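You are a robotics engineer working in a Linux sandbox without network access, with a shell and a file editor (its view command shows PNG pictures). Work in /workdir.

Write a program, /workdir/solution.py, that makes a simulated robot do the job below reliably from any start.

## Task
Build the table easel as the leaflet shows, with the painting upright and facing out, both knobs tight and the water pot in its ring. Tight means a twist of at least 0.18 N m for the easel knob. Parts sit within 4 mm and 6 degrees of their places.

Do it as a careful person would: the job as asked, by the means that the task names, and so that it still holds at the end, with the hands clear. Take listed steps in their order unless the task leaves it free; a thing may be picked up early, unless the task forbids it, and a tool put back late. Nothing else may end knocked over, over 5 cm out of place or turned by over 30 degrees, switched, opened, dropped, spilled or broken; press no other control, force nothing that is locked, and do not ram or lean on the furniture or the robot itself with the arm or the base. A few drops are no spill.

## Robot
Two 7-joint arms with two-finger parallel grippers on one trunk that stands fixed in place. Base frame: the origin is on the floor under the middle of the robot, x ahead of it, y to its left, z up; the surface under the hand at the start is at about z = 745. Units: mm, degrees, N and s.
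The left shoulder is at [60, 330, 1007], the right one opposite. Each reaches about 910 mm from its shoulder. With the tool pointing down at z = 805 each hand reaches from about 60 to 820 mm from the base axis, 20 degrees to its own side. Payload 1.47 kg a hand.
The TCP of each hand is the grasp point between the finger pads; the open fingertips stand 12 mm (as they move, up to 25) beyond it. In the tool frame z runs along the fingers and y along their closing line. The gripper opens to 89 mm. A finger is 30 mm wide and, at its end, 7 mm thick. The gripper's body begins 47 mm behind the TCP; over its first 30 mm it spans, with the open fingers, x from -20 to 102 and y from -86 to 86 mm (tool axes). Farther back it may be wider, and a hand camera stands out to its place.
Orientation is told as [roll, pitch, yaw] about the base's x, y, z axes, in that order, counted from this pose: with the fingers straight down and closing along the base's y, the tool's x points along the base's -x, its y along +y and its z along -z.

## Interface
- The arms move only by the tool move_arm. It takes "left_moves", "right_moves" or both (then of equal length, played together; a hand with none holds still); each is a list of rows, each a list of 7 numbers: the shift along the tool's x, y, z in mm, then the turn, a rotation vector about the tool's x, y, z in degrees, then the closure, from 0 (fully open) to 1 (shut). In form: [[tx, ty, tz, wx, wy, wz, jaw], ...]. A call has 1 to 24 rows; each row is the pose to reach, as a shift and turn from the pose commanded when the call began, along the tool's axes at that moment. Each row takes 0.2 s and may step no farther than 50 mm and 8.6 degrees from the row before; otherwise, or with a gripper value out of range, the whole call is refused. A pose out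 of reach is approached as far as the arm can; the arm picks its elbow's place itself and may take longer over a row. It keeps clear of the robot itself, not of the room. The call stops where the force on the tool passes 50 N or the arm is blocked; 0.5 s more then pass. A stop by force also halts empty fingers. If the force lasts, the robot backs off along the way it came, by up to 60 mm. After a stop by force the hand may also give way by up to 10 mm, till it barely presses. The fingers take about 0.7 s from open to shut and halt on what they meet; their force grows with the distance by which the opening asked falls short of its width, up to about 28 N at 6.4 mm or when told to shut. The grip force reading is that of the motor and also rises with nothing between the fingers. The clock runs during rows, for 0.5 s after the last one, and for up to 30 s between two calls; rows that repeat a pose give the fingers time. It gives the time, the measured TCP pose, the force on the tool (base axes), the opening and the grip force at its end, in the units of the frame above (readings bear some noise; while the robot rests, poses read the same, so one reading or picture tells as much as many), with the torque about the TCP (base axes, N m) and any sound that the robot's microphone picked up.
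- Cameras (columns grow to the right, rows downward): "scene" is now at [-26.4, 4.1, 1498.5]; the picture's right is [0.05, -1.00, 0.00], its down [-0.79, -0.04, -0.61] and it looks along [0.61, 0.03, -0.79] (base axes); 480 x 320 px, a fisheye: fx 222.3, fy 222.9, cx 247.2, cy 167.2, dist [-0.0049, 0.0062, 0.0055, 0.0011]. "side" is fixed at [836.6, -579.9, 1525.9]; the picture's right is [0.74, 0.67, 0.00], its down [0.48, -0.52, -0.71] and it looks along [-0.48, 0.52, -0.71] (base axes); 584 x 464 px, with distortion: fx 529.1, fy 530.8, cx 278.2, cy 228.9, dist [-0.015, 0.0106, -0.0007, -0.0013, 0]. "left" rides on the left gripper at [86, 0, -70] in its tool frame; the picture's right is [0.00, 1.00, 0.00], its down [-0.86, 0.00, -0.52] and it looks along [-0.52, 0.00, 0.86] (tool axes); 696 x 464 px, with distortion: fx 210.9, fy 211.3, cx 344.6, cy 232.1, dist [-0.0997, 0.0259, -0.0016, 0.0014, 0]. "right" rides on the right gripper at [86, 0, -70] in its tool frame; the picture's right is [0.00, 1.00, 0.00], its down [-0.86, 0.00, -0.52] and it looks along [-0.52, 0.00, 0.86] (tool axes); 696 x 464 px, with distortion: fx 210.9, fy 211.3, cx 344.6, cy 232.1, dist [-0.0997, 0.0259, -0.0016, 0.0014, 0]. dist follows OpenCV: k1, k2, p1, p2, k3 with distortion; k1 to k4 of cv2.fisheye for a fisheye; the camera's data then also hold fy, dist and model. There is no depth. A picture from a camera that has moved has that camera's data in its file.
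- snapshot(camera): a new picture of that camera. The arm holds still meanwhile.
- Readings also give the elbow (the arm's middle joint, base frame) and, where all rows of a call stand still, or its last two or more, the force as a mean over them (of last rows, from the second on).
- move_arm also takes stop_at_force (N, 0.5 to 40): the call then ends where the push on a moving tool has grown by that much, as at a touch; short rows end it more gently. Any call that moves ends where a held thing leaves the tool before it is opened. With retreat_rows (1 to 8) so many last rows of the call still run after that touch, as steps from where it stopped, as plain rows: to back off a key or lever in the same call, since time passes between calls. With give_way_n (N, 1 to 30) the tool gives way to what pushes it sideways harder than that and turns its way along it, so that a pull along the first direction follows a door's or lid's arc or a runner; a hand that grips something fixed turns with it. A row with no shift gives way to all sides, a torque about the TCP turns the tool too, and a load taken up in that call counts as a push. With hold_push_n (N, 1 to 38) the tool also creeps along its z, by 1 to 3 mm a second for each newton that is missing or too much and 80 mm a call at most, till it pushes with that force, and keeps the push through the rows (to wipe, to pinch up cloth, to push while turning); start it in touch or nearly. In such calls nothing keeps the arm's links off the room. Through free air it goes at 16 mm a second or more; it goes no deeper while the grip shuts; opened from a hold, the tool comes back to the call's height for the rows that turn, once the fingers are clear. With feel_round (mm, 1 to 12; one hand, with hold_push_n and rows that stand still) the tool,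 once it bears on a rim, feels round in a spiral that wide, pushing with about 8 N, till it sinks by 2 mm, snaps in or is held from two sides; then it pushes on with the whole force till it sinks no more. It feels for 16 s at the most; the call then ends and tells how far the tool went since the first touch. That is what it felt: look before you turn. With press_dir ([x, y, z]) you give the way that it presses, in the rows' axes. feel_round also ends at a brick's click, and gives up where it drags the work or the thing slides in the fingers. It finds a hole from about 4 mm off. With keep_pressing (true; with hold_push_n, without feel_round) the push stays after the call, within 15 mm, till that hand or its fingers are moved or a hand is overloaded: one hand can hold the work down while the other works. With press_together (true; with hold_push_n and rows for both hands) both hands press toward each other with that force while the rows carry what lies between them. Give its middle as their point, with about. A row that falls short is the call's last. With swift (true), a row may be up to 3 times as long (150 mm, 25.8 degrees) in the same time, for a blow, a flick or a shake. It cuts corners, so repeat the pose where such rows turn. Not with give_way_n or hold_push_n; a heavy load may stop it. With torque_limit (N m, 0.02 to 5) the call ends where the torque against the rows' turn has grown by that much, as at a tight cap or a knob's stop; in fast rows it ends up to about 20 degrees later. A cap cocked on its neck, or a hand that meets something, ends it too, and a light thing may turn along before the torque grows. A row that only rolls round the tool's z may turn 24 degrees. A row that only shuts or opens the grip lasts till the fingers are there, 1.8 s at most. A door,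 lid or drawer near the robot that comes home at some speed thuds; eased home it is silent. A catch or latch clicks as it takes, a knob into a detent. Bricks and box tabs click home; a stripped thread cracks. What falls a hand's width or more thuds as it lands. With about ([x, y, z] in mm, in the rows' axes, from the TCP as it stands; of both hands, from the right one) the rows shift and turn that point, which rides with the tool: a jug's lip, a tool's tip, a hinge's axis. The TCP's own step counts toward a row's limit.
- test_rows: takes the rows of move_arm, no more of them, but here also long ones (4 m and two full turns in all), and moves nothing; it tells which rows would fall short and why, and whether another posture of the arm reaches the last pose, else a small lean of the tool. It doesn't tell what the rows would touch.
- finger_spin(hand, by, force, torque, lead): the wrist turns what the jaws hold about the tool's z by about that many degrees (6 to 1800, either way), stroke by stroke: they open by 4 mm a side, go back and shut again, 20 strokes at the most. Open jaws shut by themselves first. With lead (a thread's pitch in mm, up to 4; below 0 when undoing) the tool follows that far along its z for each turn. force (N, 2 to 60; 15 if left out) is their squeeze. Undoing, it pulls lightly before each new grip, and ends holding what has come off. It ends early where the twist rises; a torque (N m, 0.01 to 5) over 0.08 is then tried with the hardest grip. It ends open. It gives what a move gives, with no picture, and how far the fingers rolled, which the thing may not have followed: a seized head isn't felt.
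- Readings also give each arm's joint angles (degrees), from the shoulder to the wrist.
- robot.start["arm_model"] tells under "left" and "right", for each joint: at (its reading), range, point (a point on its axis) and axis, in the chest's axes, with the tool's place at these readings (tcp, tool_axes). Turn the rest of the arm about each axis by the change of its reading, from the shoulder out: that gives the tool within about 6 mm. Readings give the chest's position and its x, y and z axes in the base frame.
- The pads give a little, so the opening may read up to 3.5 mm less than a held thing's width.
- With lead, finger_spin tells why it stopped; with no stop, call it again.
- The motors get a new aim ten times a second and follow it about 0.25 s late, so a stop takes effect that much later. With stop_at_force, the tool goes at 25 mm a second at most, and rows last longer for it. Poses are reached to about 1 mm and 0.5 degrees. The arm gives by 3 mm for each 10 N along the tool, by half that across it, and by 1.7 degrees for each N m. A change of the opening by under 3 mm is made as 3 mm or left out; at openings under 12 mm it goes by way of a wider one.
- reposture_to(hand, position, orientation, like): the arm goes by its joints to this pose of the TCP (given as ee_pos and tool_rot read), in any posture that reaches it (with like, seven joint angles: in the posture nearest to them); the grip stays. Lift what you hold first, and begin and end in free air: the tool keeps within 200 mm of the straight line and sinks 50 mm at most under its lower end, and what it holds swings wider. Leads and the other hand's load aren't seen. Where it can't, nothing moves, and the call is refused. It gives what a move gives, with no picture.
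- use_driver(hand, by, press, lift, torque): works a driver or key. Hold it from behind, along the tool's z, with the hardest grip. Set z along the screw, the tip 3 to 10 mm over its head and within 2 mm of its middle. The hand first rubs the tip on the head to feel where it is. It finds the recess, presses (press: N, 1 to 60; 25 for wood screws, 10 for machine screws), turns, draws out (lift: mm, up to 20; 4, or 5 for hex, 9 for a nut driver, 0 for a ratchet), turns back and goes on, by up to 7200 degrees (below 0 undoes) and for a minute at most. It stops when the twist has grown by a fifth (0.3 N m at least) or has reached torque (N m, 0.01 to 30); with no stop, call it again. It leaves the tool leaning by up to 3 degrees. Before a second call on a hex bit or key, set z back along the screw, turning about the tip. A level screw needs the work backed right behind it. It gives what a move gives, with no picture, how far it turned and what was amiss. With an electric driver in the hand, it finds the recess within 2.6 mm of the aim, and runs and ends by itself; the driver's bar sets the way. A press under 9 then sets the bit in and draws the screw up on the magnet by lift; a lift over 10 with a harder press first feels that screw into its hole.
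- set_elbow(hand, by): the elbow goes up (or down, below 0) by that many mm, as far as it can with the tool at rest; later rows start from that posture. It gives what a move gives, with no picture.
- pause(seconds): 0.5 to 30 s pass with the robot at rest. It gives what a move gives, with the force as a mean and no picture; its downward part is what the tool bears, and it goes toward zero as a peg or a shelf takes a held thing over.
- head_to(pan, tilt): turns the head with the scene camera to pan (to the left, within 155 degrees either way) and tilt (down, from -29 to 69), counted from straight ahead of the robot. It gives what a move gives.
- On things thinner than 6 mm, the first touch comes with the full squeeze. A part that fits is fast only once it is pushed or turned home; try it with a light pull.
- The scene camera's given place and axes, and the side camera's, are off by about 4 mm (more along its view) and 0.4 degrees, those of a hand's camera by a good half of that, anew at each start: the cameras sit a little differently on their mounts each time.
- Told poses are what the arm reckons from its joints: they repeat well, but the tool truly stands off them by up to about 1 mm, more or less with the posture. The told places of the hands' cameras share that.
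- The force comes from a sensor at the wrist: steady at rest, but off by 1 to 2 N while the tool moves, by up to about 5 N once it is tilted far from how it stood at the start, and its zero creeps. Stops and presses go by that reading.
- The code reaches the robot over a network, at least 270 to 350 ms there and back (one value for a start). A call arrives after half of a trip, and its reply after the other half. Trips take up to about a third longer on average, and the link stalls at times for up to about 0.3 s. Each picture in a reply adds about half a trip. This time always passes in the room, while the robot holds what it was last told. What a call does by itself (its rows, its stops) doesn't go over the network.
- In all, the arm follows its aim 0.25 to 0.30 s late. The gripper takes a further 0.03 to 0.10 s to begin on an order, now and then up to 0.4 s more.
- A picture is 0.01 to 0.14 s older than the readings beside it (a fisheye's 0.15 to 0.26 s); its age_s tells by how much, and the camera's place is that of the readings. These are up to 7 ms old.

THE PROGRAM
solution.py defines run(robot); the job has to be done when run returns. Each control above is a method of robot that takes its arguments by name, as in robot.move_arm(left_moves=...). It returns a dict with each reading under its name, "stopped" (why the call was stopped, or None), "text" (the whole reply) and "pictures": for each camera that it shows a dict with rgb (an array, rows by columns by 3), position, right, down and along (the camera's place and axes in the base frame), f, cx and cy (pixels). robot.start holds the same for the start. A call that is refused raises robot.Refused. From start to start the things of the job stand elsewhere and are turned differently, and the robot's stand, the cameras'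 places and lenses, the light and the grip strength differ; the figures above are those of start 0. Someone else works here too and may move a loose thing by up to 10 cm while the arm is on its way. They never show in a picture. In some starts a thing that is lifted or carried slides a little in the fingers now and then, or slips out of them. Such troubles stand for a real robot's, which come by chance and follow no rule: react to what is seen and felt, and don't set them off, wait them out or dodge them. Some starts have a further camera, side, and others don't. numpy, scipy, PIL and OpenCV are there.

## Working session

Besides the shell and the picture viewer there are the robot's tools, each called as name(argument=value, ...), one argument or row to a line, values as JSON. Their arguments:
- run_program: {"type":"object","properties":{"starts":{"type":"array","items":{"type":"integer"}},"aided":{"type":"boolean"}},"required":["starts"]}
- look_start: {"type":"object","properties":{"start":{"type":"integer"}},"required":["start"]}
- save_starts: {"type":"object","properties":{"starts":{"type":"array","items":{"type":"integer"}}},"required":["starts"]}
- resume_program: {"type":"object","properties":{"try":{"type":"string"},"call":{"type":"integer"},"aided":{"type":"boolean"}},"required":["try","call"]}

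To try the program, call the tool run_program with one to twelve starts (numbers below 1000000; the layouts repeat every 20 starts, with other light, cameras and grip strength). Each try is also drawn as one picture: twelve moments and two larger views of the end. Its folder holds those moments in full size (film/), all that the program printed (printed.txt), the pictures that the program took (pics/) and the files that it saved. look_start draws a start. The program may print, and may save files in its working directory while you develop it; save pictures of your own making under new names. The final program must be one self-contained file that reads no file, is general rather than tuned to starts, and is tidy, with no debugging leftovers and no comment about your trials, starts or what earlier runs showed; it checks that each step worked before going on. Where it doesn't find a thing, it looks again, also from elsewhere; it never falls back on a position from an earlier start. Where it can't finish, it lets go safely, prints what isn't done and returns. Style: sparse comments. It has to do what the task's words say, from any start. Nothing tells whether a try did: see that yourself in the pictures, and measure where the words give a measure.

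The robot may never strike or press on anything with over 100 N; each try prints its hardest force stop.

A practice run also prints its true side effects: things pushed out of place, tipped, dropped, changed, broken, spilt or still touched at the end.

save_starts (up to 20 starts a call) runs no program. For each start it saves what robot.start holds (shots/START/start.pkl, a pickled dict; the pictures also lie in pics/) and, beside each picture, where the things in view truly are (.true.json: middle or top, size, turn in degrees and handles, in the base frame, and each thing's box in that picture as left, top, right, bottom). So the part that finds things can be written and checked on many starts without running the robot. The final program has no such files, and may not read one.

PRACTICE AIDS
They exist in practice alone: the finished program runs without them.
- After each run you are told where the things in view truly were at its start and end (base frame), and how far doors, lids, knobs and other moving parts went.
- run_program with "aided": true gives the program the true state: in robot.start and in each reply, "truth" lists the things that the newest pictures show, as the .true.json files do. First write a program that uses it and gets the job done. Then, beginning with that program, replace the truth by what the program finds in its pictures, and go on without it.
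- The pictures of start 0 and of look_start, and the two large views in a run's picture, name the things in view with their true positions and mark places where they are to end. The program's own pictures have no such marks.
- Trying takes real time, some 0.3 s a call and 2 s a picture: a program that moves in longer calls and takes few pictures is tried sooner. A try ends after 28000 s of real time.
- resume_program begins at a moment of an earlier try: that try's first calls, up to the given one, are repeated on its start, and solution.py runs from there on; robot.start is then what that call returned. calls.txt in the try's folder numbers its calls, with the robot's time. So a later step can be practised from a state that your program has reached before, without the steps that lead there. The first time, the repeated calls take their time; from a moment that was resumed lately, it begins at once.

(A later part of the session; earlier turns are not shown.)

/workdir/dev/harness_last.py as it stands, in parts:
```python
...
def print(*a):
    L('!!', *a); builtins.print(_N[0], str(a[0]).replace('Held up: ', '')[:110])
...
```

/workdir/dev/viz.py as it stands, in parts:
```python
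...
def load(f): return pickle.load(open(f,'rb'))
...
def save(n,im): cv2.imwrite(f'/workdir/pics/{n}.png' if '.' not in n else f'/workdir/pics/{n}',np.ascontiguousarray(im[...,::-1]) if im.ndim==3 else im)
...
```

```bash
cd /workdir && cat dev/src/h_handling.py
```

```text
# ---------------------------------------------------------------- picking up and setting down

Grasp = collections.namedtuple("Grasp", "pose width opening cost leeway", defaults=[0])


def grasps(width, places, pitches, margins=(20, 11)):
    """Grasps across a part's y. A place is x, y and the height down to which the fingers reach."""
    found = []
    for (i, (x, y, z)), pitch, yaw, (j, margin) in itertools.product(enumerate(places), pitches, (0, 180),
                                                                     enumerate(margins)):
        height = z + 15 * (np.cos(np.radians(pitch)) + abs(np.sin(np.radians(pitch))))
        pose = tool_pose([x, y, height], yaw, pitch) @ shift(z=15 - reach_of_tips(width))
        found.append(Grasp(pose, width, width + margin, 1.2 * i + 0.8 * j + abs(pitch) / 25))
    return found


def rolling_grasps(kind, quarters):
    width = np.ptp(kind.bounds[:, 1])
    return [Grasp(tool_pose(kind.middle, 0, 90 * quarters + pitch) @ shift(z=5 - reach_of_tips(width)),
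                  width, width + margin, abs(pitch) / 25 + (margin < 20))
            for pitch in (0, -15, 15) for margin in (20, 11)]


def side_grasps(width, heights):
    """Grasps for a post that lies on the table."""
    return [Grasp(tool_pose([0, 0, z], 0, pitch) @ turn(EZ, yaw) @ shift(z=beyond - reach_of_tips(width)),
                  width, width + 20, 4.0)
            for z in heights for pitch, beyond in ((50, -5), (65, -1), (80, 3)) for yaw in (0, 180)]


def lying(kind, face, lean=(0, 0, 0)):
    rest = turn(lean) @ FACES[face]
    return shift(*-apply(rest, kind.middle)[:2], -kind.lowest(rest)) @ rest


def best_face(kind, tool, width):
    """The least that is left to do once the hand has set the thing down, and on which face that is."""
    balls, choices = hand_balls(width), []
    for face, rolls in enumerate((1, 0, 9, 0, 0, 0) if kind is UPRIGHT else (0, 1, 2, 1, 2, 2)):
        pose = lying(kind, face) @ tool
        too_low = (apply(pose, balls[:, :3])[:, 2] < balls[:, 3] + np.where(balls[:, 3] > 20, 22, -4)).any()
        choices.append((20 * too_low + (1 if kind.radius < SMALL else rolls) + (1 + pose[2, 2]) / 4, face))
    return min(choices)


@functools.cache
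def spare_grasps(kind, face, lean=(0, 0, 0)):
    """Grasps all over a thing that lies on that face, to shift it or to turn it over."""
    found, cells = [], lattice(kind.hull, 2)
    for yaw in range(0, 360, 90):
        frame = turn(EZ, yaw) @ lying(kind, face, lean)
        points = apply(frame, cells)
        low, high = points.min(0) - 1, points.max(0) + 1
        places = [*lattice([box(low[0], high[0], 0, 0, 0, high[2])], 27)] + [high[2] * EZ] * bool(kind.radius < SMALL)
        for place, pitch in itertools.product(places if high[1] - low[1] < 68 else [], range(-75, 76, 15)):
            beyond = min(7, (place[2] - 1.5 - 15 * abs(np.sin(np.radians(pitch)))) / np.cos(np.radians(pitch)))
            tips = tool_pose(place, 0, pitch) @ shift(z=beyond)
            x, y, z = apply(inverse(tips), points).T
            held = y[(np.abs(x) < 14) & (np.abs(z + 16) < 15)]
            if beyond < -3 or not len(held) or np.ptp(held) < 7:
                continue
            width, area = np.ptp(held) + 2, 2 * min((held < held.min() + 3.9).sum(), (held > held.max() - 3.9).sum())
            tool = inverse(frame) @ tips @ shift(0, (held.min() + held.max()) / 2, -reach_of_tips(width))
            balls = hand_balls(width + 20)
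            if area > 60 and (gap_to(kind.hull, apply(tool, balls[:, :3])) > balls[:, 3] + 3).all():
                cost = (8 * best_face(kind, tool, width)[0] + length(place - (low + high) / 2) / 25 + abs(pitch) / 40
                        + 400 / area)
                found += [Grasp(tool, width, width + margin, cost + extra) for margin, extra in ((20, 0), (10, 1))]
    return sorted(found, key=lambda grasp: grasp.cost)


def rescue_grasps(kind, face, up):
    """Sets of grasps, each more far-fetched than the last. With leeway, the fingers make their own room."""
    small, lean = kind.radius < SMALL, tuple(turn_vector(aligning(apply(FACES[face], up), EZ)))
    special = rolling_grasps(kind, face) if face and small else BY_THE_WALL if kind is RISER else []
    yield special + spare_grasps(kind, face)
    for way in [lean, *circle(18, 0, 4 * small)]:
        yield spare_grasps(kind, face, tuple(way))
    for leeway in (16, 30):
        yield [grasp._replace(leeway=leeway) for grasp in spare_grasps(kind, face, lean)]


FACES = [turn(EY, -90 * quarters) for quarters in range(4)] + [turn(EX, 90), turn(EX, -90)]
PITCHES = (0, -12, 12, -25, 25)
BY_THE_WALL = [grasp._replace(pose=about((0, 12, 19), turn(EX, roll)) @ grasp.pose, cost=grasp.cost + abs(roll) / 4)
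               for grasp in grasps(8, [(0, 12, 16)], (38, -38, 52, -52), (7,)) for roll in (0, -16, 16)]
GRASPS = {UPRIGHT: grasps(15, [(0, 0, 180)], PITCHES, (26,)) + side_grasps(15, (150, 110, 185)),
          RISER: grasps(32, [(0, 0, 5), (0, 0, 12), (9, 0, 5)], PITCHES),
          LEDGE: grasps(56, [(0, -10, 4), (0, -10, 10)], PITCHES),
          PAINTING: grasps(13, [(0, 0, 86)], PITCHES, (26,)),
          CLAMP: grasps(26, [(0, 0, 20)], PITCHES),
          RAIL: grasps(24, [(0, 0, -3), (0, 0, 2)], PITCHES),
          KNOB: grasps(28, [(0, 0, 6), (0, 0, 11)], (0,)),
          POT: grasps(34, [(0, 0, 18)], (0, -15, 15, -25, 25, 35))}


class Handler(Bench):
    def pick_costs(self, arm, thing, grasp):
        """How awkward the grasp is for each of the thing's like turns."""
        tools = [thing.pose @ alike @ grasp.pose for alike in thing.kind.alike]
        ways = [[tool @ shift(z=-back) for back in (0, 12, 30, 65)] + [raised(tool, 45)] for tool in tools]
        lean, opening = np.array([1 + tool[2, 2] for tool in tools]), max(grasp.opening - grasp.leeway, 0)
        balls = np.unique(np.r_[hand_balls(opening), hand_balls(min(opening, grasp.width))], axis=0)
        failures = np.array([sum(angle_between(tool, other) < 20 for other in thing.failed_grasps) for tool in tools])
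        return self.awkwardness(arm, ways, balls, thing).max(1) + 4 * lean + 2 * failures ** 4

    def place_costs(self, arm, thing, grasp, step):
        """For each of the thing's like turns, how awkward the step is, and how far above its seat the hand ends."""
        way = np.array([self.base.pose @ shift(*offset) @ step.seat for offset in step.way])
        tools = way @ np.array(thing.kind.alike)[:, None] @ grasp.pose
        costs = np.maximum.accumulate(self.awkwardness(arm, tools, hand_balls(grasp.width + 12), thing), axis=1)
        costs = costs + np.where(step.way[:, 2] > step.slide, 1000, 0.025 * step.way[:, 2])
        return costs.min(1), step.way[costs.argmin(1), 2]

    def choose(self, thing, choices, step=None):
        """The easiest way to take the thing: its cost, the arm, the grasp and the thing's like turn."""
        best = np.inf, self.arms[0], GRASPS[thing.kind][0], np.eye(4)
        for grasp, arm in itertools.product(sorted(choices, key=lambda grasp: grasp.cost), self.arms):
            if grasp.cost < best[0]:
                costs = self.pick_costs(arm, thing, grasp) + grasp.cost + ramp(arm.side * thing.middle[1], 0, -200)
                if step and costs.min() < min(best[0], 100):
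                    costs = costs + self.place_costs(arm, thing, grasp, step)[0].min()
                if costs.min() < best[0]:
                    best = costs.min(), arm, grasp, thing.kind.alike[costs.argmin()]
        return best

    def plan(self, thing, step):
        """How to take the thing, and whether that lets the step follow at once."""
        kind = thing.kind
        if kind in (RISER, RAIL) and tilt_of(thing.pose) > 120:
            thing.pose = thing.pose @ about(kind.middle, turn(EX, 180))
        thing.pose = max(thing.pose @ kind.alike, key=lambda pose: pose[2, 0])
        face = int(np.argmax([turned[2, :3] @ thing.pose[2, :3] for turned in FACES]))
        direct = self.choose(thing, GRASPS[kind] if face == 0 or kind is UPRIGHT else [], step)
        tightness = self.pick_costs(direct[1], thing, direct[2]).min() + 50 * (len(thing.failed_grasps) >= 2)
        if direct[0] < 100 and tightness < 9:
            return *direct, True
        for choices in rescue_grasps(kind, face, thing.pose[2, :3]):
            spare = self.choose(thing, choices)
            if min(direct[0], spare[0]) < 100:
                break
        return (*direct, True) if direct[0] < 100 and tightness < spare[0] + 3 else (*spare, False)

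    def inspect(self, thing, step):
        """Looks closely at the thing with the hand that is likely to take it."""
        for _ in range(2):
            middle, (_, arm, grasp, alike, _) = thing.middle, self.plan(thing, step)
            views = self.locate(arm, thing, lean_and_yaw(thing.pose @ alike @ grasp.pose)[3])
            if length(thing.middle - middle) < 50:
                break
        return views

    def fetch(self, thing, step, views):
        """Picks the thing up for the step, or lays it where it can be picked up for it."""
        kind, others = thing.kind, outlines(self.standing(thing))
        cost, arm, grasp, alike, ready = self.plan(thing, step)
        if cost >= 100:
            raise Mishap(f"no hand can get at the {kind.name}")
        thing.pose, arm.opening = thing.pose @ alike, grasp.opening
        self.travel(arm, thing.pose @ grasp.pose @ shift(z=-65))
        views = views + [arm.look()]
        thing.pose = levelled(best_fit(kind, [thing.pose], views, others, slack(3, 3)), views, others).pose
        if likeness(kind, thing.pose, views[-1:], others)[0] < 0.4 * thing.merit:
            raise Mishap(f"the {kind.name} has moved")
        tool = thing.pose @ grasp.pose
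        arm.go(tool @ shift(z=-55))
        arm.go(tool, step=5, stop_at_force=5)
        if distance(arm.pose, tool) < 4:
            arm.grip(0)
        held = abs(arm.read("width") + 0.5 - grasp.width) < (3.5 if ready else 7)
        if held:
            stray = shift(*(inverse(tool) @ arm.pose)[:3, 3] * [1, 0, 1])
            clearness = arm.take(thing, inverse(grasp.pose @ stray), others)
            held = clearness > 0.6 * thing.merit or kind.radius < SMALL or thing.failed_grasps
        if not held:
            arm.let_go(grasp.opening, arm.aim @ shift(z=-65))
            thing.failed_grasps.append(tool)
            raise Mishap(f"the fingers missed the {kind.name}")
        thing.fallen, thing.failed_grasps = False, []
        self.lift(arm)
        if not ready:
            self.lay_ready(arm)

    def lift(self, arm):
        """Lifts the load clear of what is round it. If it slides instead, it is put back."""
        kind, start, hold, width = arm.load.kind, arm.aim, arm.hold, arm.read("width")
        slants = np.r_[[EZ], circle(0.6, 1)][:1 if kind in (UPRIGHT, PAINTING) else None]
        heights, lifts = np.arange(0, 250, 10), []
        for slant in slants:
            way = np.array([shift(*height * slant) @ start for height in heights])
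            gaps = np.minimum(self.gaps(arm, way, self.cover(arm))[0].min(1), 6)
            end = np.argmax((heights > 30 + 0.4 * kind.radius) * (1 + (gaps > 0)))
            narrowing = (np.maximum.accumulate(gaps) - gaps)[:end].max()
            lifts.append((narrowing + 6 * length(slant[:2]) + 20 * (arm.posture(way[:end])[2].max() >= 1), way[end]))
        arm.go(min(lifts, key=lambda lift: lift[0])[1], step=12)
        arm.look()
        if abs(arm.read("width") - width) > 3 or distance(hold, arm.hold) > 20:
            arm.go(start, step=3, stop_at_force=2.5)
            arm.load.fallen = True
            arm.let_go(width + 20, arm.aim @ shift(z=-50))
            raise Mishap(f"the {kind.name} slid in the fingers")

    def free_spot(self, arm, face, sweep):
        """A frame with room for the load on that face, for the hand in these poses and, if it can be, for a regrasp."""
        rest, cover, hand = lying(arm.load.kind, face), self.cover(arm), hand_balls(min(arm.read("width") + 30, OPEN))
        tool, regrasp = rest @ inverse(arm.hold), raised(rest @ spare_grasps(arm.load.kind, face)[0].pose, 6)
        best, least = None, 100
        for spot in self.spots:
            far = length(spot[:2] - [430, 0]) / 250 + length((spot - arm.load.middle)[:2]) / 400
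            if far < least:
                frames = np.array([[flat(spot, yaw)] for yaw in range(0, 360, 30)])
                costs = (self.awkwardness(arm, frames @ [raised(tool, 12), raised(tool, 50)], cover).max(1) + far
                         + self.awkwardness(arm, frames @ [raised(pose, 6) for pose in (tool, *sweep)], hand).max(1)
                         + np.min([self.awkwardness(any_arm, frames[:, 0] @ regrasp, hand) for any_arm in self.arms],
                                  axis=0, initial=6))
                if costs.min() < least:
                    best, least = frames[costs.argmin(), 0], costs.min()
        if best is None:
            raise Mishap(f"there is no room to lay the {arm.load.kind.name} down")
        return best

    def lay_ready(self, arm):
        """Lays the load on a free spot. A small thing that lies wrong is rolled upright between the fingertips."""
        thing, kind, width = arm.load, arm.load.kind, arm.read("width")
        face = best_face(kind, inverse(arm.hold), width)[1]
        rolls = face if kind.radius < SMALL and face < 3 and arm.hold[1, 1] > 0.9 else 0

        def arc(start, end, height):
            return [tool_pose(height * EZ, 0, pitch) @ shift(z=3 - reach_of_tips(width))
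                    for pitch in np.linspace(start, end, int(abs(end - start) / 7.5) + 2)]

        def height(face):
            return apply(lying(kind, face), kind.middle)[2]

        clear = max(16, height(0) + 1, height(1) + 1)
        spot = self.free_spot(arm, face, arc(-32, 58, clear)[::3] if rolls else ())
        rest = spot @ lying(kind, face)
        self.travel(arm, raised(rest, 50) @ inverse(arm.hold))
        arm.look()
        arm.feel(raised(rest, 25))
        arm.feel(raised(rest, -12))
        pitch = -np.degrees(np.arcsin(arm.aim[:3, 2] @ spot[:3, 0]))
        for left in range(rolls, 0, -1):
            arm.grip(width + 7)
            arm.go(*spot @ (arc(pitch, -32, clear + 1) + arc(-32, -32, height(left))))
            arm.grip(0)
            arm.go(*spot @ (arc(-32, 58, clear + 10) + arc(58, 58, clear)))
            pitch = 58
        arm.let_go(width + 14, raised(arm.aim @ shift(z=-40), 20))
        thing.pose = spot @ lying(kind, face - rolls)
```

```bash
cd /workdir && cat dev/src/i_steps.py; ls runs/040_start332/pics | sed -n '150,200p' | tr '\n' ' '
```

```text
# ---------------------------------------------------------------- the leaflet's steps

TRIES, TIGHT, FIRM, STROKE = 18, 0.18, 0.255, 155.0


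class Step:
    """A part's seat on the base and its way there. It may slide down the last of the way by itself."""

    def __init__(self, kind, place, method, *corners, slide=0.0):
        self.kind, self.seat, self.method, self.slide = kind, shift(*place), method, slide
        corners = np.array((corners or ((0, 0, STUD_TIP + 22 - place[2]),)) + ((0, 0, 0),), float)
        legs = zip(corners, corners[1:])
        self.way = np.concatenate([np.linspace(a, b, int(length(b - a) / 12) + 2) for a, b in legs])
        self.over_studs = corners[0, 2] + place[2] > STUD_TIP
        self.part, self.misses = None, 0


def persist(action, *arguments):
    """Repeats an action till it tells that it is done."""
    reason = "the part could not be taken as needed"
    for _ in range(TRIES):
        try:
            if action(*arguments):
                return
        except Mishap as mishap:
            reason = str(mishap)
            print(f"Held up: {reason}.")
    raise Defeat(reason)


class Builder(Handler):
    def steps(self):
        uprights = [upright.middle for upright in self.loose(UPRIGHT)]
        sides = sorted(SIDES, key=lambda s: -sum(length(apply(self.base.pose, s * SPAN * EX) - p) for p in uprights))
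        return ([Step(UPRIGHT, (s * SPAN, SOCKET_Y, 6), self.stand_in_socket, (0, 0, 45)) for s in sides]
                + [Step(RISER, (s * SPAN, SOCKET_Y, 28), self.thread, slide=175) for s in sides]
                + [Step(LEDGE, (0, SOCKET_Y, 50), self.thread, slide=150),
                   Step(PAINTING, (0, SOCKET_Y - 21.3, 62), self.stand_in_groove, (0, -45, 30), (0, 0, 22)),
                   Step(CLAMP, (0, SOCKET_Y, 173), self.thread),
                   Step(RAIL, (0, SOCKET_Y, 222), self.thread)]
                + [Step(KNOB, (s * SPAN, SOCKET_Y, 232), self.screw_on) for s in sides]
                + [Step(POT, (0, RING_Y, 6), self.set_in_ring, (0, 0, 45))])

    def build(self):
        persist(self.survey)
        for step in self.steps():
            persist(self.attempt, step)

    def attempt(self, step):
        if not any(arm.load for arm in self.arms):
            part = step.part or self.pick_out(step)
            felt_home, step.part, step.misses = step.part, None, 0
            views = self.inspect(part, step)
            if felt_home and self.accept(part, step):
                return True
            self.fetch(part, step, views)
        return any(self.deliver(arm, step) for arm in self.arms if arm.load)

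    def pick_out(self, step):
        lost = [kind for kind in (BASE, step.kind)
                if sum(part.merit > 0 for part in self.loose(kind)) + len(self.built_in(kind)) < KIT[kind]]
        if lost:
            self.take_stock(Chart(self.overview(), *AREA), lost, fallen=True)
            self.move_base(self.base.pose)
        if not self.loose(step.kind):
            raise Mishap(f"no {step.kind.name} is to be seen")
        home = (self.base.pose @ step.seat)[:3, 3]
        part = min(self.loose(step.kind), key=lambda part: (part.tries // 2, length(part.middle - home)))
        part.tries += 1
        return part

    def deliver(self, arm, step):
        part, width = arm.load, arm.read("width")
        costs, heights = self.place_costs(arm, part, Grasp(inverse(arm.hold), width, width, 0), step)
        ill_held = abs(width - GRASPS[part.kind][0].width) > 4 or step.misses >= 2 and part.kind is not PAINTING
        if costs.min() >= 100 or ill_held:
            self.lay_ready(arm)
            return False
        seat, height = step.seat @ part.kind.alike[costs.argmin()], heights[costs.argmin()]
        ready = self.base.pose @ shift(*step.way[0]) @ seat
        offsets = (-40, 55), (-40, -55), (20, 60), (20, -60), (-90, 50), (-90, -50), (70, 60), (70, -60)
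        stations = [ready @ inverse(arm.hold) @ shift(*offset) for offset in offsets]
        views = self.look_from(arm, stations, 1 + step.over_studs)
        self.travel(arm, ready @ inverse(arm.hold))
        views.append(arm.look())
        if not self.check_base(arm, views):
            raise Mishap("the base has moved")
        if abs(arm.read("width") - width) > 3:
            raise Mishap(f"the {part.kind.name} has slid in the fingers")
        if step.over_studs:
            self.check_studs(views)
        top = arm.aim[2, 3] + 30 * (not step.over_studs)
        try:
            step.misses += 1
            step.method(arm, raised(self.base.pose @ seat, height))
            arm.load, step.part = None, part
        finally:
            if not arm.load:
                arm.grip(width + 12)
            arm.go(raised(arm.aim, top - arm.aim[2, 3]), step=15)
        part.pose = self.base.pose @ seat
        seen = self.view_seat(arm, part, step)
        if seen and part.kind is KNOB and self.draw_plumb(arm, part, step):
            seen = self.view_seat(arm, part, step)
        if not seen or not self.accept(part, step):
            raise Mishap(f"the {part.kind.name} is not seen on its seat")
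        return True

    def view_seat(self, arm, part, step):
        """Looks from above and from the front where the part has stayed. Tells whether it shows there."""
        views, arm.opening = [arm.look()], OPEN
        views += self.look_from(arm, [shift(*self.base.pose[:3, 1] * y) @ arm.aim for y in (-110, -70, 90)], 1)
        self.check_base(arm, views)
        others = outlines(self.standing(part))
        seen = best_fit(part.kind, [self.base.pose @ step.seat], views, others, slack(1.5, 1.5))
        rival = polish(seen, views, others)
        seen = rival if rival.merit > 1.25 * seen.merit else seen
        part.pose = seen.pose
        return seen.merit > LIKELY

    def accept(self, part, step):
        """Counts the part as built in if it is on its seat. Only the painting is free to sit beside it."""
        error = inverse(self.base.pose @ step.seat) @ part.pose
        offset = (apply(error, part.kind.middle) - part.kind.middle) / (2.5 if part.kind is PAINTING else 7, 6, 6)
        turned = abs(wrap(yaw_of(error), 360 / part.kind.fold))
        if np.abs(offset).max() < 1 and tilt_of(error) < 4.5 + 150 / part.kind.radius and turned < 20:
            part.seat = step.seat
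            self.move_base(self.base.pose)
        return part.seat is not None

    @staticmethod
    def enter(arm, mouth, depth, scatter):
        """Lowers the load through a narrow mouth; where it bears on the rim, lifts it and tries beside."""
        clear = 10
        for offset in np.r_[np.zeros((1, 3)), scatter * circle(1, 0, 6)[[1, 4, 0, 3, 2, 5]]]:
            aimed = mouth @ shift(*offset)
            arm.put(raised(aimed, clear + 3), raised(aimed, clear))
            left = arm.feel(raised(aimed, -depth))
            if left < 2:
                return
            clear = max(left - depth, 0) + 3
            arm.go(raised(arm.aim, 5))
        raise Mishap(f"the {arm.load.kind.name} does not go in")

    @staticmethod
    def press_home(arm, home, force=4.0):
        """Lowers the load till it bears. That also tells how deep it sits in the fingers."""
        if (arm.pose @ arm.hold - home)[2, 3] > 20:
            arm.feel(raised(home, 10), 6, 5)
        above = arm.feel(raised(home, -18), force) - 18
        if not -16 < above < 9:
            raise Mishap(f"the {arm.load.kind.name} does not come to rest on its seat")
        arm.hold = inverse(arm.pose) @ raised(arm.pose @ arm.hold, -above)

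    def stand_in_socket(self, arm, home):
        """Dips a corner of the foot into the socket, draws it into the socket's corner and rights the upright."""
        mouth = raised(home, 22)

        def leaning(corner, lean, out, up):
            outward = mouth[:3, :3] @ unit(corner)
            tipped = about(apply(mouth, corner), turn(np.cross(EZ, outward), lean))
            return shift(*out * outward + up * EZ) @ tipped @ mouth

        def dip(out, up):
            arm.feel(at(9, out, up), 2)
            return apply(arm.aim @ arm.hold, corner)[2] - mouth[2, 3]

        corners = circle(10.6, 0)[1::2]
        tools = [leaning(corner, 9, 0, 0) @ inverse(arm.hold) for corner in corners]
        corner = corners[self.awkwardness(arm, tools, hand_balls(15)).argmin()]
        at = functools.partial(leaning, corner)
        for doubt in (2.5, 4.5, 6, 4.5):
            arm.put(at(9, -doubt - 1, 18), at(9, -doubt - 1, 12))
            up = dip(-doubt - 1, -6)
            arm.put(at(9, 0, up), at(9, doubt, up))
            up = dip(doubt, up - 2.5)
            arm.put(*[at(lean, doubt, up) for lean in (6, 3, 1, 0)])
            if arm.feel(at(0, doubt - 1.5, up - 6), 3) < 2:
                return self.press_home(arm, raised(home, up + 4))
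            arm.go(raised(arm.aim, 12))
        raise Mishap("the upright does not go into its socket")

    def over_tips(self, kind, home):
        """The pose in which the part's holes meet the tips of the studs, as they lean."""
        tips = np.array([apply(inverse(home) @ upright.pose, [0, 0, 237.5]) for upright in self.built_in(UPRIGHT)])
        if kind.radius < SPAN:
            return home @ shift(*tips[length(tips).argmin()])
        return home @ flat(tips.mean(0) - 5 * (kind is CLAMP) * EZ, wrap(heading(tips[1] - tips[0]), 180))

    def thread(self, arm, home):
        kind = arm.load.kind
        self.enter(arm, self.over_tips(kind, home), 8, 1.5 if kind is RAIL else 4)
        if kind in (CLAMP, RAIL):
            self.press_home(arm, home)
        elif arm.feel(home, 6, 5) > 4:
            raise Mishap(f"the {kind.name} sticks on the upright")

    def stand_in_groove(self, arm, home):
        """Feels the height of the ledge's lip with the painting, then sets it down behind the lip."""
        on_lip = home @ shift(0, -12, 8)
        arm.put(raised(on_lip, 18), step=12)
        self.press_home(arm, on_lip, 2)
        arm.put(raised(on_lip, 17))
        arm.aim = blend(arm.aim, arm.pose, 0.7)
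        self.enter(arm, raised(home, 9), 7, 2.4 * EY)
        self.press_home(arm, home)

    def set_in_ring(self, arm, home):
        self.enter(arm, raised(home, 14), 9, 1.6)
        self.press_home(arm, home, 3)

    def screw_on(self, arm, home):
        """Feels the rail's height with the knob, sets the knob on its stud and turns it, stroke by stroke."""
        knob, on_rail = arm.load, placed(home, apply(self.built_in(RAIL)[0].pose, [0, 0, 10]))
        arm.put(raised(on_rail, 32), raised(on_rail, 12))
        self.press_home(arm, on_rail, 2.5)
        arm.put(raised(on_rail, 25))
        self.enter(arm, self.over_tips(KNOB, home), 5, 1.5)
        foot = (arm.pose @ arm.hold)[:3, 3]
        lean, slipping = (foot - home[:3, 3]) * [1, 1, 0], False
        for stroke in range(26):
            start = flat(foot - lean * min(stroke / 4, 1), arm.bearing(foot) + 260) @ GRASPS[KNOB][0].pose
            arm.grip(42)
            back = -80 - arm.roll
            arm.spin(np.clip(back + wrap(turn_vector(inverse(arm.aim) @ start)[2] - back), -170, 170), 22)
            arm.go(start @ shift(z=min(1 + stroke * STROKE / 360, 6)))
            rest = arm.read("moment")[2]
            arm.grip(0)
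            if arm.read("width") < 22:
                knob.merit = 0
                raise Mishap("the knob is no longer on its stud")
            # Fingers that slip on a seated knob still tighten it in a brisk stroke.
            if arm.spin(STROKE, 22, 1.0, torque_limit=FIRM + 0.025 if slipping else 0.1) or slipping:
                felt = self.tighten(arm, rest)
                if felt > (TIGHT if slipping else FIRM):
                    print(f"A knob is tightened with {felt:.2f} N m.")
                    return
                slipping = True
        raise Defeat("the knob does not get tight")

    @staticmethod
    def tighten(arm, rest):
        """Turns on by small steps, over which the fingers may slip. Tells the greatest twist that was felt."""
        twists = [arm.read("moment")[2] - rest]
        while max(twists) < FIRM and len(twists) < 12 and arm.roll < 150:
            arm.spin(4.5, 2)
            twists.append(arm.read("moment")[2] - rest)
        return max(twists)

    def draw_plumb(self, arm, knob, step):
        """The uprights have play in their sockets: rights them by the knob if they lean. Tells whether it did."""
        home = (self.base.pose @ step.seat)[:3, 3]
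        lean = (knob.middle - home) * [1, 1, 0]
        if not 2.3 < length(lean) < 9:
            return False
        tool, arm.opening = flat(home, arm.bearing(home) + 180) @ GRASPS[KNOB][0].pose, 48
        self.travel(arm, shift(*lean + 35 * EZ) @ tool)
        arm.go(shift(*lean) @ tool, step=5, stop_at_force=5)
        arm.grip(0)
        arm.go(tool, step=1, stop_at_force=5)
        arm.let_go(48, raised(tool, 35))
        return True

    def withdraw(self):
        """Sets down what is still held and takes both hands away."""
        for arm in sorted(self.arms, key=lambda arm: -distance(arm.aim, arm.aside)):
            with contextlib.suppress(Mishap):
                if arm.load:
                    self.lay_ready(arm)
            with contextlib.suppress(Mishap):
                if arm.load:
                    height = arm.aim[2, 3] - TABLE
                    arm.go(raised(arm.aim, -height), step=4, stop_at_force=3)
                    arm.let_go(arm.read("width") + 12, placed(arm.aim, [*arm.aim[:2, 3], TABLE + height]))
            try:
                self.park(arm)
            except Mishap:
                arm.go(raised(arm.aim, max(OVERHEAD - arm.aim[2, 3], 1)), step=5, stop_at_force=4)


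def run(robot):
    cv2.setNumThreads(1)
    builder = Builder(robot)
    try:
        builder.build()
        print("The easel is built.")
    except (Defeat, Mishap) as trouble:
        missing = [kind.name for kind in list(KIT)[1:] for _ in range(KIT[kind] - len(builder.built_in(kind)))]
        print(f"Stopped, as {trouble}. Not in place: {', '.join(missing)}.")
    finally:
        builder.withdraw()
238_right.png 240_right.json 240_right.png 242_right.json 242_right.png 244_right.json 244_right.png 247_right.json 247_right.png 251_right.json 251_right.png 254_right.json 254_right.png 256_right.json 256_right.png 258_right.json 258_right.png 260_right.json 260_right.png 265_right.json 265_right.png 267_right.json 267_right.png 269_right.json 269_right.png 271_right.json 271_right.png 274_right.json 274_right.png 278_right.json 278_right.png 280_right.json 280_right.png 283_right.json 283_right.png 285_right.json 285_right.png 287_right.json 287_right.png 292_right.json 292_right.png 294_right.json 294_right.png 296_right.json 296_right.png 298_right.json 298_right.png 300_right.json 300_right.png 305_right.json 305_right.png 
```

```bash
cd /workdir && ls runs/040_start332/pics | grep png | tr '\n' ' ' | cut -c1-2400; python3 - <<'EOF'
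import json,glob,numpy as np
fs=sorted(glob.glob('runs/040_start332/pics/*.json'))
for f in fs[60:125]:
    d=json.load(open(f))
    print(f.split('/')[-1], np.round(d['position']), np.round(d['along'],2), np.round(d['right'],2))
EOF
```

```text
000_left.png 000_right.png 000_scene.png 000_side.png 011_left.png 013_left.png 016_left.png 018_left.png 023_right.png 026_right.png 028_right.png 031_right.png 034_right.png 037_right.png 039_right.png 042_right.png 044_right.png 050_left.png 053_left.png 055_left.png 058_left.png 060_left.png 064_left.png 067_left.png 069_left.png 074_left.png 076_left.png 080_left.png 082_left.png 094_left.png 096_left.png 099_left.png 101_left.png 103_left.png 108_left.png 110_left.png 112_left.png 115_left.png 126_left.png 128_left.png 131_left.png 133_left.png 135_left.png 140_left.png 142_left.png 144_left.png 146_left.png 148_left.png 155_left.png 157_left.png 161_left.png 163_left.png 165_left.png 170_left.png 172_left.png 178_left.png 180_left.png 182_left.png 184_left.png 186_left.png 188_left.png 191_left.png 195_left.png 197_left.png 199_left.png 214_right.png 216_right.png 218_right.png 223_right.png 225_right.png 227_right.png 229_right.png 231_right.png 233_right.png 238_right.png 240_right.png 242_right.png 244_right.png 247_right.png 251_right.png 254_right.png 256_right.png 258_right.png 260_right.png 265_right.png 267_right.png 269_right.png 271_right.png 274_right.png 278_right.png 280_right.png 283_right.png 285_right.png 287_right.png 292_right.png 294_right.png 296_right.png 298_right.png 300_right.png 305_right.png 307_right.png 309_right.png 311_right.png 313_right.png 318_right.png 320_right.png 322_right.png 324_right.png 326_right.png 331_right.png 333_right.png 335_right.png 337_right.png 339_right.png 344_right.png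 346_right.png 348_right.png 350_right.png 352_right.png 357_right.png 359_right.png 361_right.png 363_right.png 365_right.png 368_right.png 371_right.png 373_right.png 375_right.png 381_right.png 383_right.png 388_left.png 390_left.png 392_left.png 396_left.png 398_left.png 400_left.png 402_left.png 404_left.png 410_left.png 412_left.png 417_right.png 419_right.png 421_right.png 425_right.png 427_right.png 429_right.png 431_right.png 440_right.png 442_right.png 445_right.png 447_right.png 449_right.png 453_right.png 455_right.png 457_right.png 459_right.png 461_right.png 468_right.png 470_right.png 473_left.png 475_left.png 479_left.png 483_left.png 485_left.png 487_left.png 489_left.png 491_left.png 497_left.png 499_left.png 503_right.png 505_right.png 508_right.png 512_right.png 514_right.png 516_right.png 518_right.png 520_right.
188_left.json [ 552.  261. 1005.] [-0.52 -0.02 -0.86] [ 0.04 -1.   -0.  ]
191_left.json [511. 305. 924.] [-0.52 -0.02 -0.86] [ 0.04 -1.   -0.  ]
195_left.json [511. 305. 860.] [-0.52 -0.02 -0.86] [ 0.04 -1.   -0.  ]
197_left.json [512. 305. 910.] [-0.52 -0.02 -0.85] [ 0.04 -1.   -0.  ]
199_left.json [ 521. -117.  910.] [-0.45 -0.26 -0.85] [ 0.5  -0.86 -0.  ]
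214_right.json [ 473. -187.  999.] [-0.26  0.45 -0.85] [-0.86 -0.5  -0.  ]
216_right.json [ 535. -272.  998.] [-0.26  0.45 -0.86] [-0.87 -0.5   0.  ]
218_right.json [ 473. -207.  933.] [-0.17  0.28 -0.94] [-0.86 -0.51 -0.  ]
223_right.json [ 481. -219.  869.] [-0.16  0.28 -0.94] [-0.86 -0.51 -0.  ]
225_right.json [ 480. -219.  918.] [-0.16  0.28 -0.94] [-0.86 -0.51 -0.  ]
227_right.json [ 550.   75. 1119.] [-0.32 -0.06 -0.94] [ 0.2  -0.98 -0.  ]
229_right.json [ 526.  184. 1120.] [-0.32 -0.07 -0.94] [ 0.21 -0.98 -0.  ]
231_right.json [ 575.  138. 1132.] [-0.32 -0.07 -0.95] [ 0.21 -0.98 -0.  ]
233_right.json [ 552.  127. 1024.] [-0.5  -0.11 -0.86] [ 0.21 -0.98 -0.  ]
238_right.json [ 642.   79. 1052.] [-0.51 -0.11 -0.86] [ 0.21 -0.98 -0.  ]
240_right.json [ 549.   75. 1123.] [-0.32 -0.07 -0.95] [ 0.21 -0.98 -0.  ]
242_right.json [ 526.  183. 1122.] [-0.32 -0.07 -0.94] [ 0.21 -0.98 -0.  ]
244_right.json [ 576.  137. 1131.] [-0.32 -0.07 -0.95] [ 0.21 -0.98 -0.  ]
247_right.json [ 552.  128. 1024.] [-0.51 -0.11 -0.85] [ 0.21 -0.98 -0.  ]
251_right.json [ 645.   39. 1078.] [-0.51 -0.11 -0.86] [ 0.21 -0.98  0.  ]
254_right.json [ 549.   75. 1125.] [-0.33 -0.06 -0.94] [ 0.21 -0.98 -0.01]
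256_right.json [ 525.  183. 1125.] [-0.32 -0.06 -0.94] [ 0.21 -0.98 -0.01]
258_right.json [ 576.  137. 1134.] [-0.32 -0.06 -0.94] [ 0.21 -0.98 -0.01]
260_right.json [ 551.  128. 1024.] [-0.51 -0.1  -0.86] [ 0.21 -0.98 -0.  ]
265_right.json [ 636.   44. 1108.] [-0.51 -0.1  -0.86] [ 0.21 -0.98 -0.  ]
267_right.json [ 550.   75. 1124.] [-0.33 -0.06 -0.94] [ 0.2  -0.98 -0.01]
269_right.json [ 527.  183. 1124.] [-0.32 -0.06 -0.94] [ 0.2  -0.98 -0.  ]
271_right.json [ 576.  137. 1134.] [-0.32 -0.06 -0.94] [ 0.2  -0.98 -0.  ]
274_right.json [ 552.  128. 1024.] [-0.51 -0.11 -0.86] [ 0.21 -0.98  0.  ]
278_right.json [ 668.   52. 1078.] [-0.51 -0.11 -0.86] [ 0.2  -0.98  0.  ]
280_right.json [ 548.   75. 1124.] [-0.33 -0.07 -0.94] [ 0.21 -0.98 -0.  ]
283_right.json [ 526.  183. 1125.] [-0.32 -0.07 -0.94] [ 0.21 -0.98 -0.  ]
285_right.json [ 575.  138. 1134.] [-0.32 -0.07 -0.94] [ 0.21 -0.98 -0.  ]
287_right.json [ 551.  128. 1024.] [-0.51 -0.11 -0.86] [ 0.21 -0.98 -0.  ]
292_right.json [ 603.  106. 1094.] [-0.51 -0.11 -0.85] [ 0.21 -0.98 -0.  ]
294_right.json [ 546.   76. 1131.] [-0.32 -0.06 -0.95] [ 0.21 -0.98 -0.  ]
296_right.json [ 524.  183. 1131.] [-0.32 -0.07 -0.95] [ 0.21 -0.98 -0.  ]
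298_right.json [ 573.  138. 1139.] [-0.32 -0.06 -0.95] [ 0.21 -0.98 -0.  ]
300_right.json [ 551.  128. 1024.] [-0.51 -0.11 -0.85] [ 0.21 -0.98  0.  ]
305_right.json [ 591.   70. 1075.] [-0.51 -0.1  -0.85] [ 0.2  -0.98 -0.  ]
307_right.json [ 548.   74. 1131.] [-0.32 -0.06 -0.94] [ 0.2  -0.98 -0.01]
309_right.json [ 525.  182. 1131.] [-0.32 -0.06 -0.94] [ 0.2  -0.98 -0.01]
311_right.json [ 574.  136. 1140.] [-0.32 -0.06 -0.94] [ 0.2  -0.98 -0.01]
313_right.json [ 552.  128. 1024.] [-0.51 -0.11 -0.85] [ 0.21 -0.98 -0.  ]
318_right.json [ 594.   88. 1097.] [-0.51 -0.11 -0.85] [ 0.21 -0.98 -0.  ]
320_right.json [ 547.   76. 1130.] [-0.32 -0.06 -0.94] [ 0.21 -0.98 -0.01]
322_right.json [ 524.  183. 1131.] [-0.32 -0.06 -0.94] [ 0.21 -0.98 -0.01]
324_right.json [ 574.  137. 1139.] [-0.32 -0.06 -0.94] [ 0.21 -0.98 -0.01]
326_right.json [ 552.  127. 1024.] [-0.51 -0.1  -0.86] [ 0.2  -0.98 -0.  ]
331_right.json [ 609.  103. 1078.] [-0.51 -0.1  -0.86] [ 0.2  -0.98 -0.  ]
333_right.json [ 547.   76. 1131.] [-0.32 -0.07 -0.94] [ 0.21 -0.98  0.  ]
335_right.json [ 524.  184. 1130.] [-0.32 -0.07 -0.94] [ 0.21 -0.98  0.  ]
337_right.json [ 574.  138. 1140.] [-0.32 -0.07 -0.94] [ 0.21 -0.98  0.  ]
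339_right.json [ 552.  128. 1024.] [-0.51 -0.11 -0.85] [ 0.21 -0.98  0.  ]
344_right.json [ 614.  105. 1081.] [-0.5  -0.11 -0.86] [ 0.21 -0.98 -0.  ]
346_right.json [ 548.   76. 1134.] [-0.33 -0.06 -0.94] [ 0.21 -0.98 -0.01]
348_right.json [ 523.  183. 1135.] [-0.32 -0.06 -0.94] [ 0.21 -0.98 -0.  ]
350_right.json [ 573.  137. 1144.] [-0.32 -0.06 -0.94] [ 0.21 -0.98 -0.  ]
352_right.json [ 552.  128. 1024.] [-0.51 -0.11 -0.85] [ 0.21 -0.98 -0.  ]
357_right.json [ 665.   50. 1061.] [-0.5  -0.11 -0.86] [ 0.2  -0.98 -0.  ]
359_right.json [ 546.   74. 1135.] [-0.32 -0.07 -0.94] [ 0.21 -0.98 -0.  ]
361_right.json [ 524.  182. 1135.] [-0.32 -0.07 -0.94] [ 0.21 -0.98 -0.  ]
363_right.json [ 574.  137. 1144.] [-0.32 -0.07 -0.94] [ 0.21 -0.98 -0.  ]
365_right.json [ 551.  128. 1025.] [-0.5  -0.11 -0.86] [ 0.21 -0.98 -0.  ]
368_right.json [650.  98. 997.] [-0.5  -0.11 -0.86] [ 0.21 -0.98  0.  ]
```

```bash
cd /workdir && python3 - <<'EOF'
from PIL import Image
ims=[Image.open(f'runs/040_start332/film/{n}.png') for n in ('05_350s','06_499s','07_720s','08_949s')]
print([i.size for i in ims])
w,h=ims[0].size
crop=(int(w*.25),int(h*.1),int(w*.8),int(h*.7))
o=Image.new('RGB',(1400,1000))
for i,im in enumerate(ims):
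    o.paste(im.crop(crop).resize((700,500),Image.LANCZOS),((i%2)*700,(i//2)*500))
o.save('/tmp/v332a.png')
EOF
```

```text
[(640, 400), (640, 400), (640, 400), (640, 400)]
```

View /tmp/v332a.png

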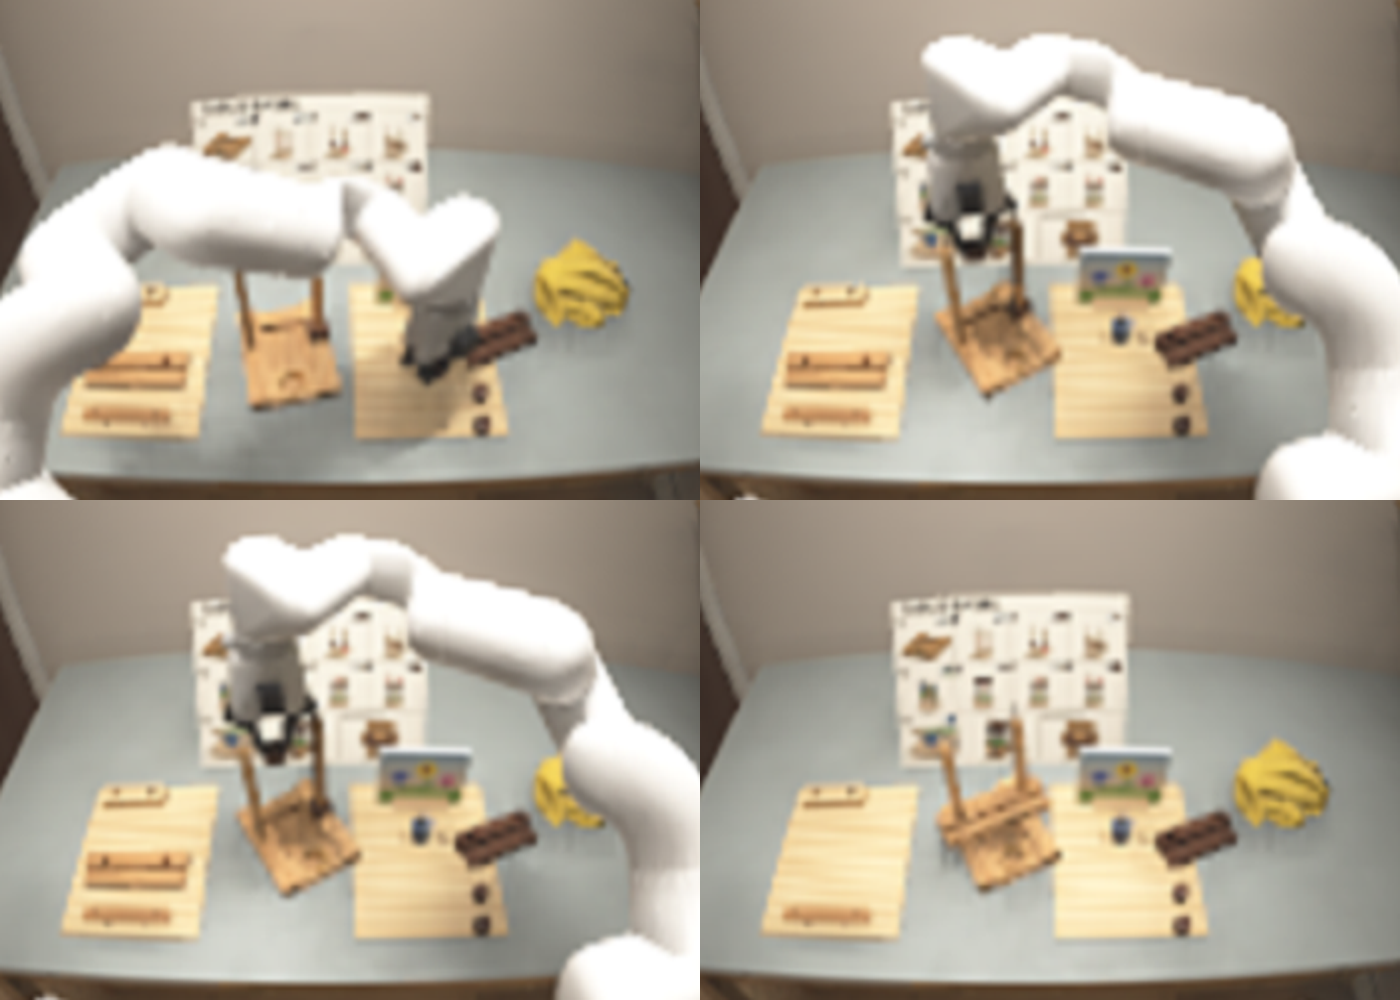

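```bash
cd /workdir && sed -n '150,200p' runs/040_start332/calls.txt | tr '\n' ';' | cut -c1-1500; python3 - <<'EOF'
from PIL import Image, ImageDraw
names=['197_left','199_left','214_right','216_right','225_right','227_right','231_right','233_right','238_right']
o=Image.new('RGB',(1560,1041))
for i,n in enumerate(names):
    im=Image.open(f'runs/040_start332/pics/{n}.png').resize((520,347),Image.LANCZOS)
    ImageDraw.Draw(im).text((5,5),n,fill=(255,0,0))
    o.paste(im,((i%3)*520,(i//3)*347))
o.save('/tmp/v332b.png')
EOF
cat runs/040_start332/pics/227_right.json | head -c 600; cat dev/dv.py; cat dev/mk.sh
```

```text
150 314.5 s snapshot;151 316.4 s move_arm;152 316.7 s snapshot;153 322.1 s move_arm;154 322.5 s snapshot;155 324.3 s move_arm;156 324.7 s snapshot;157 326.6 s move_arm;158 326.9 s snapshot;159 330.4 s move_arm;160 330.7 s snapshot;161 332.2 s move_arm;162 335.3 s move_arm;163 336.8 s move_arm;164 337.1 s snapshot;165 339.2 s move_arm;166 339.6 s snapshot;167 345.6 s move_arm;168 345.9 s snapshot;169 349.6 s move_arm;170 353.5 s move_arm;171 354.8 s move_arm;172 357.3 s move_arm;173 359.0 s move_arm;174 363.1 s move_arm;175 364.4 s move_arm;176 365.9 s move_arm;177 373.8 s move_arm;178 377.9 s move_arm;179 379.5 s set_elbow;180 383.4 s move_arm;181 383.7 s snapshot;182 385.6 s move_arm;183 386.0 s snapshot;184 390.9 s move_arm;185 391.2 s snapshot;186 392.7 s move_arm;187 395.7 s move_arm;188 397.2 s move_arm;189 397.6 s snapshot;190 399.7 s move_arm;191 400.1 s snapshot;192 403.8 s move_arm;193 404.1 s snapshot;194 406.1 s move_arm;195 406.4 s snapshot;196 407.9 s move_arm;197 408.2 s snapshot;198 410.5 s move_arm;199 410.9 s snapshot;200 414.2 s move_arm;
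{"position": [550.3, 75.1, 1119.3], "right": [0.1988, -0.9801, -0.0015], "down": [-0.9248, -0.1881, 0.3307], "along": [-0.3244, -0.0645, -0.9437], "f": 210.9, "cx": 344.6, "cy": 232.1, "fy": 211.3, "dist": [-0.0997, 0.0259, -0.0016, 0.0014, 0], "model": "radial", "age_s": 0.016}import glob,sys,pickle,time
sys.path.insert(0,'/workdir/dev')
from viz import load,save,grid,rect,loadpic
for _f in sorted(glob.glob('/workdir/dev/src/*.py')): exec(compile(open(_f).read(),_f,'exec'))
np.set_printoptions(suppress=True,linewidth=200,precision=2)
def draw(view,items,s=3,pad=25,found=True,others=(),gamma=1):
    px=np.concatenate([view.project(apply(p,sh.points)) for sh,p in items])
    lo=np.maximum(px.min(0)-pad,0).astype(int); hi=np.minimum(px.max(0)+pad,view.rgb.shape[1::-1]).astype(int)
    if (hi-lo<5).any(): return np.zeros((10,10,3),np.uint8)
    if s>20: s=s/max(hi-lo)
    im=cv2.resize(view.rgb[lo[1]:hi[1],lo[0]:hi[0]],None,fx=s,fy=s,interpolation=cv2.INTER_CUBIC)
    im=(255*(im/255.)**gamma).astype(np.uint8)
    f=lambda q: tuple(np.round(((q-lo+.5)*s-.5)*16).astype(int))
    for sh,p in items:
        e=Edges(view,sh,p,2.5,others)
        for q,m,st in zip(view.project(apply(p,e.points)),e.found,e.strength):
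            if found and st>.3: cv2.line(im,f(q),f(m),(255,0,0),1,cv2.LINE_AA,4)
            cv2.circle(im,f(q),12,(0,255,0) if st>.3 else (0,120,255),-1,cv2.LINE_AA,4)
    return im
def lines(shape,vp,reach=3,minw=6):
    """per model edge: least-squares offset from (view,pose) pairs"""
    G={}
    for v,P in vp:
        e=Edges(v,shape,P,reach); miss,w,g=e.misses(P); g=g@P[:3,:3]
        for p,m,gg,st,wt in zip(e.points,miss,g,e.strength,e.weights):
            i=np.argmin(length(shape.points-p))
            if length(shape.points[i]-p)>1e-6: continue
            t=shape.tangents[i]; ax=np.argmax(abs(t))
            if abs(t[ax])<.99999: continue
            G.setdefault((ax,*[round(float(p[k]),1) if k!=ax else None for k in range(3)]),[]).append((*gg,m,st*wt))
    for k,r in sorted(G.items(),key=lambda a:str(a[0])):
        r=np.array(r); w=r[:,4].copy()
        if w.sum()<minw: continue
        for _ in range(8):
            A=r[:,:3]; d=np.linalg.solve(A.T@(w[:,None]*A)+np.eye(3)*.05,A.T@(w*r[:,3])); res=r[:,3]-A@d; w=r[:,4]/(1+(res/.4)**2)
        print('xyz'[k[0]],[None if a is None else a for a in k[1:]],'->',[None if a is None else round(float(a+b),1) for a,b in zip(k[1:],d)],'n',int(w.sum()),'res',round(float(np.median(abs(res))),2))
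if 'hand_shape' not in globals(): exec(open('/workdir/dev/ex.py').read().split('import pickle')[0])
def rd(st,h):
    T=np.eye(4); T[:3,:3]=Rotation.from_euler('xyz',st[h+'_tool_rot'],degrees=True).as_matrix(); return placed(T@DOWN,st[h+'_ee_pos'])
def lv(f,mount=None,h=None):
    p=load(f); h=h or p['hand']; v=View(p,mount or [p.get('mount',np.eye(4))]); v.hand=h; st=p['state']; v.tool=rd(st,h); v.state=st; v.truth=p.get('truth'); v.aim=p.get('aim')
    v.blockers=[(hand_shape(st[h+'_width']),v.tool,2.5)]; return v
def tpose(truth,name,shape,i=0):
    t=sorted([t for t in truth if t['name']==name],key=lambda t:t['centre'][1])[i]
    return flat(t['centre'],t['yaw'])@shift(*-shape.middle)
cv2.setNumThreads(1)
def rdir(r): a,b=r.split('_'); return f'/workdir/runs/{int(a):03d}_start{b}'
@functools.cache
def tape(r,upto=1500):
    f=open(rdir(r)+'/tape.pkl','rb'); o=[]
    while len(o)<=upto:
        try: o.append(pickle.load(f))
        except Exception: break
    return o
def state(r,n):
    class U(pickle.Unpickler):
        def persistent_load(s,k): return None if k in('none','robot') else globals()[k]
    b=Builder.__new__(Builder); d,b.call=U(open(rdir(r)+f'/state{n}.pkl','rb')).load(); b.__dict__.update(d); return b
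def snaps(r,a,b): return [i for i,(n,k,q) in enumerate(tape(r)) if n=='snapshot' and a<=i<=b]
def stepsnaps(r,n):
    import os
    return snaps(r,state(r,n).call+1,state(r,n+1).call if os.path.exists(rdir(r)+f'/state{n+1}.pkl') else 9999)
def tv(r,i):
    n,k,q=tape(r)[i]; h=k['camera']; p=dict(q['pictures'][h]); p['rgb']=cv2.imdecode(p['rgb'],1)
    st=[x for _,_,x in tape(r)[:i] if h+'_ee_pos' in x][-1]
    v=View(p,state(r,0).arms[h=='right'].mount); v.tool=rd(st,h); v.blockers=[(hand_shape(st[h+'_width']),v.tool,2.5)]; v.truth=q.get('truth'); v.hand=h; v.n=i; return v
def near(truth,name,kind,point):
    t=min([t for t in truth if t['name'].endswith(name)],key=lambda t:length(np.array(t['centre'])-point))
    return flat(t['centre'],t['yaw'])@shift(*-kind.middle)
def crop(v,point,r=30,s=4):
    c=v.project(np.array(point,float)); M=np.array([[s,0,-(c[0]-r)*s],[0,s,-(c[1]-r)*s]]); return cv2.warpAffine(v.rgb,M,(int(2*r*s),int(2*r*s)),flags=cv2.INTER_CUBIC)
KN={k.name:k for k in KIT}
def unsh(k): return KN[k] if isinstance(k,str) else Obstacle(k)
def unv(d,blockers=True):
    v=View({**d['pic'],'rgb':cv2.imdecode(d['pic']['png'],1)},[d['mount']]); v.truth=d['truth']; v.n=d['n']
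    if blockers: v.blockers=[(unsh(k),p,m) for k,p,m in d['blockers']]
    return v
def samples(pat='*'): return [s for f in sorted(glob.glob(f'/tmp/rp_{pat}.pkl')) for s in pickle.load(open(f,'rb'))]
TN={'base':'base','upright':'upright','riser':'block','ledge':'ledge','painting':'painting','clamp bar':'bar','head rail':'rail','knob':'knob','water pot':'pot'}
def tru(v,kind,pose):
    c=[u for u in v.truth if u['name'].endswith(TN[kind.name])]
    return min(c,key=lambda u:length(apply(pose,kind.middle)-u['centre'])) if c else None
#!/bin/bash
# mk.sh            -> final;   mk.sh 'STOP=3' -> with harness and extra line(s)
cd /workdir/dev; if [ -n "$1" ]; then (cat src/*.py trace.py; echo "$1") > ../solution.py; else cat src/*.py > ../solution.py; fi; python3 -m py_compile ../solution.py
```

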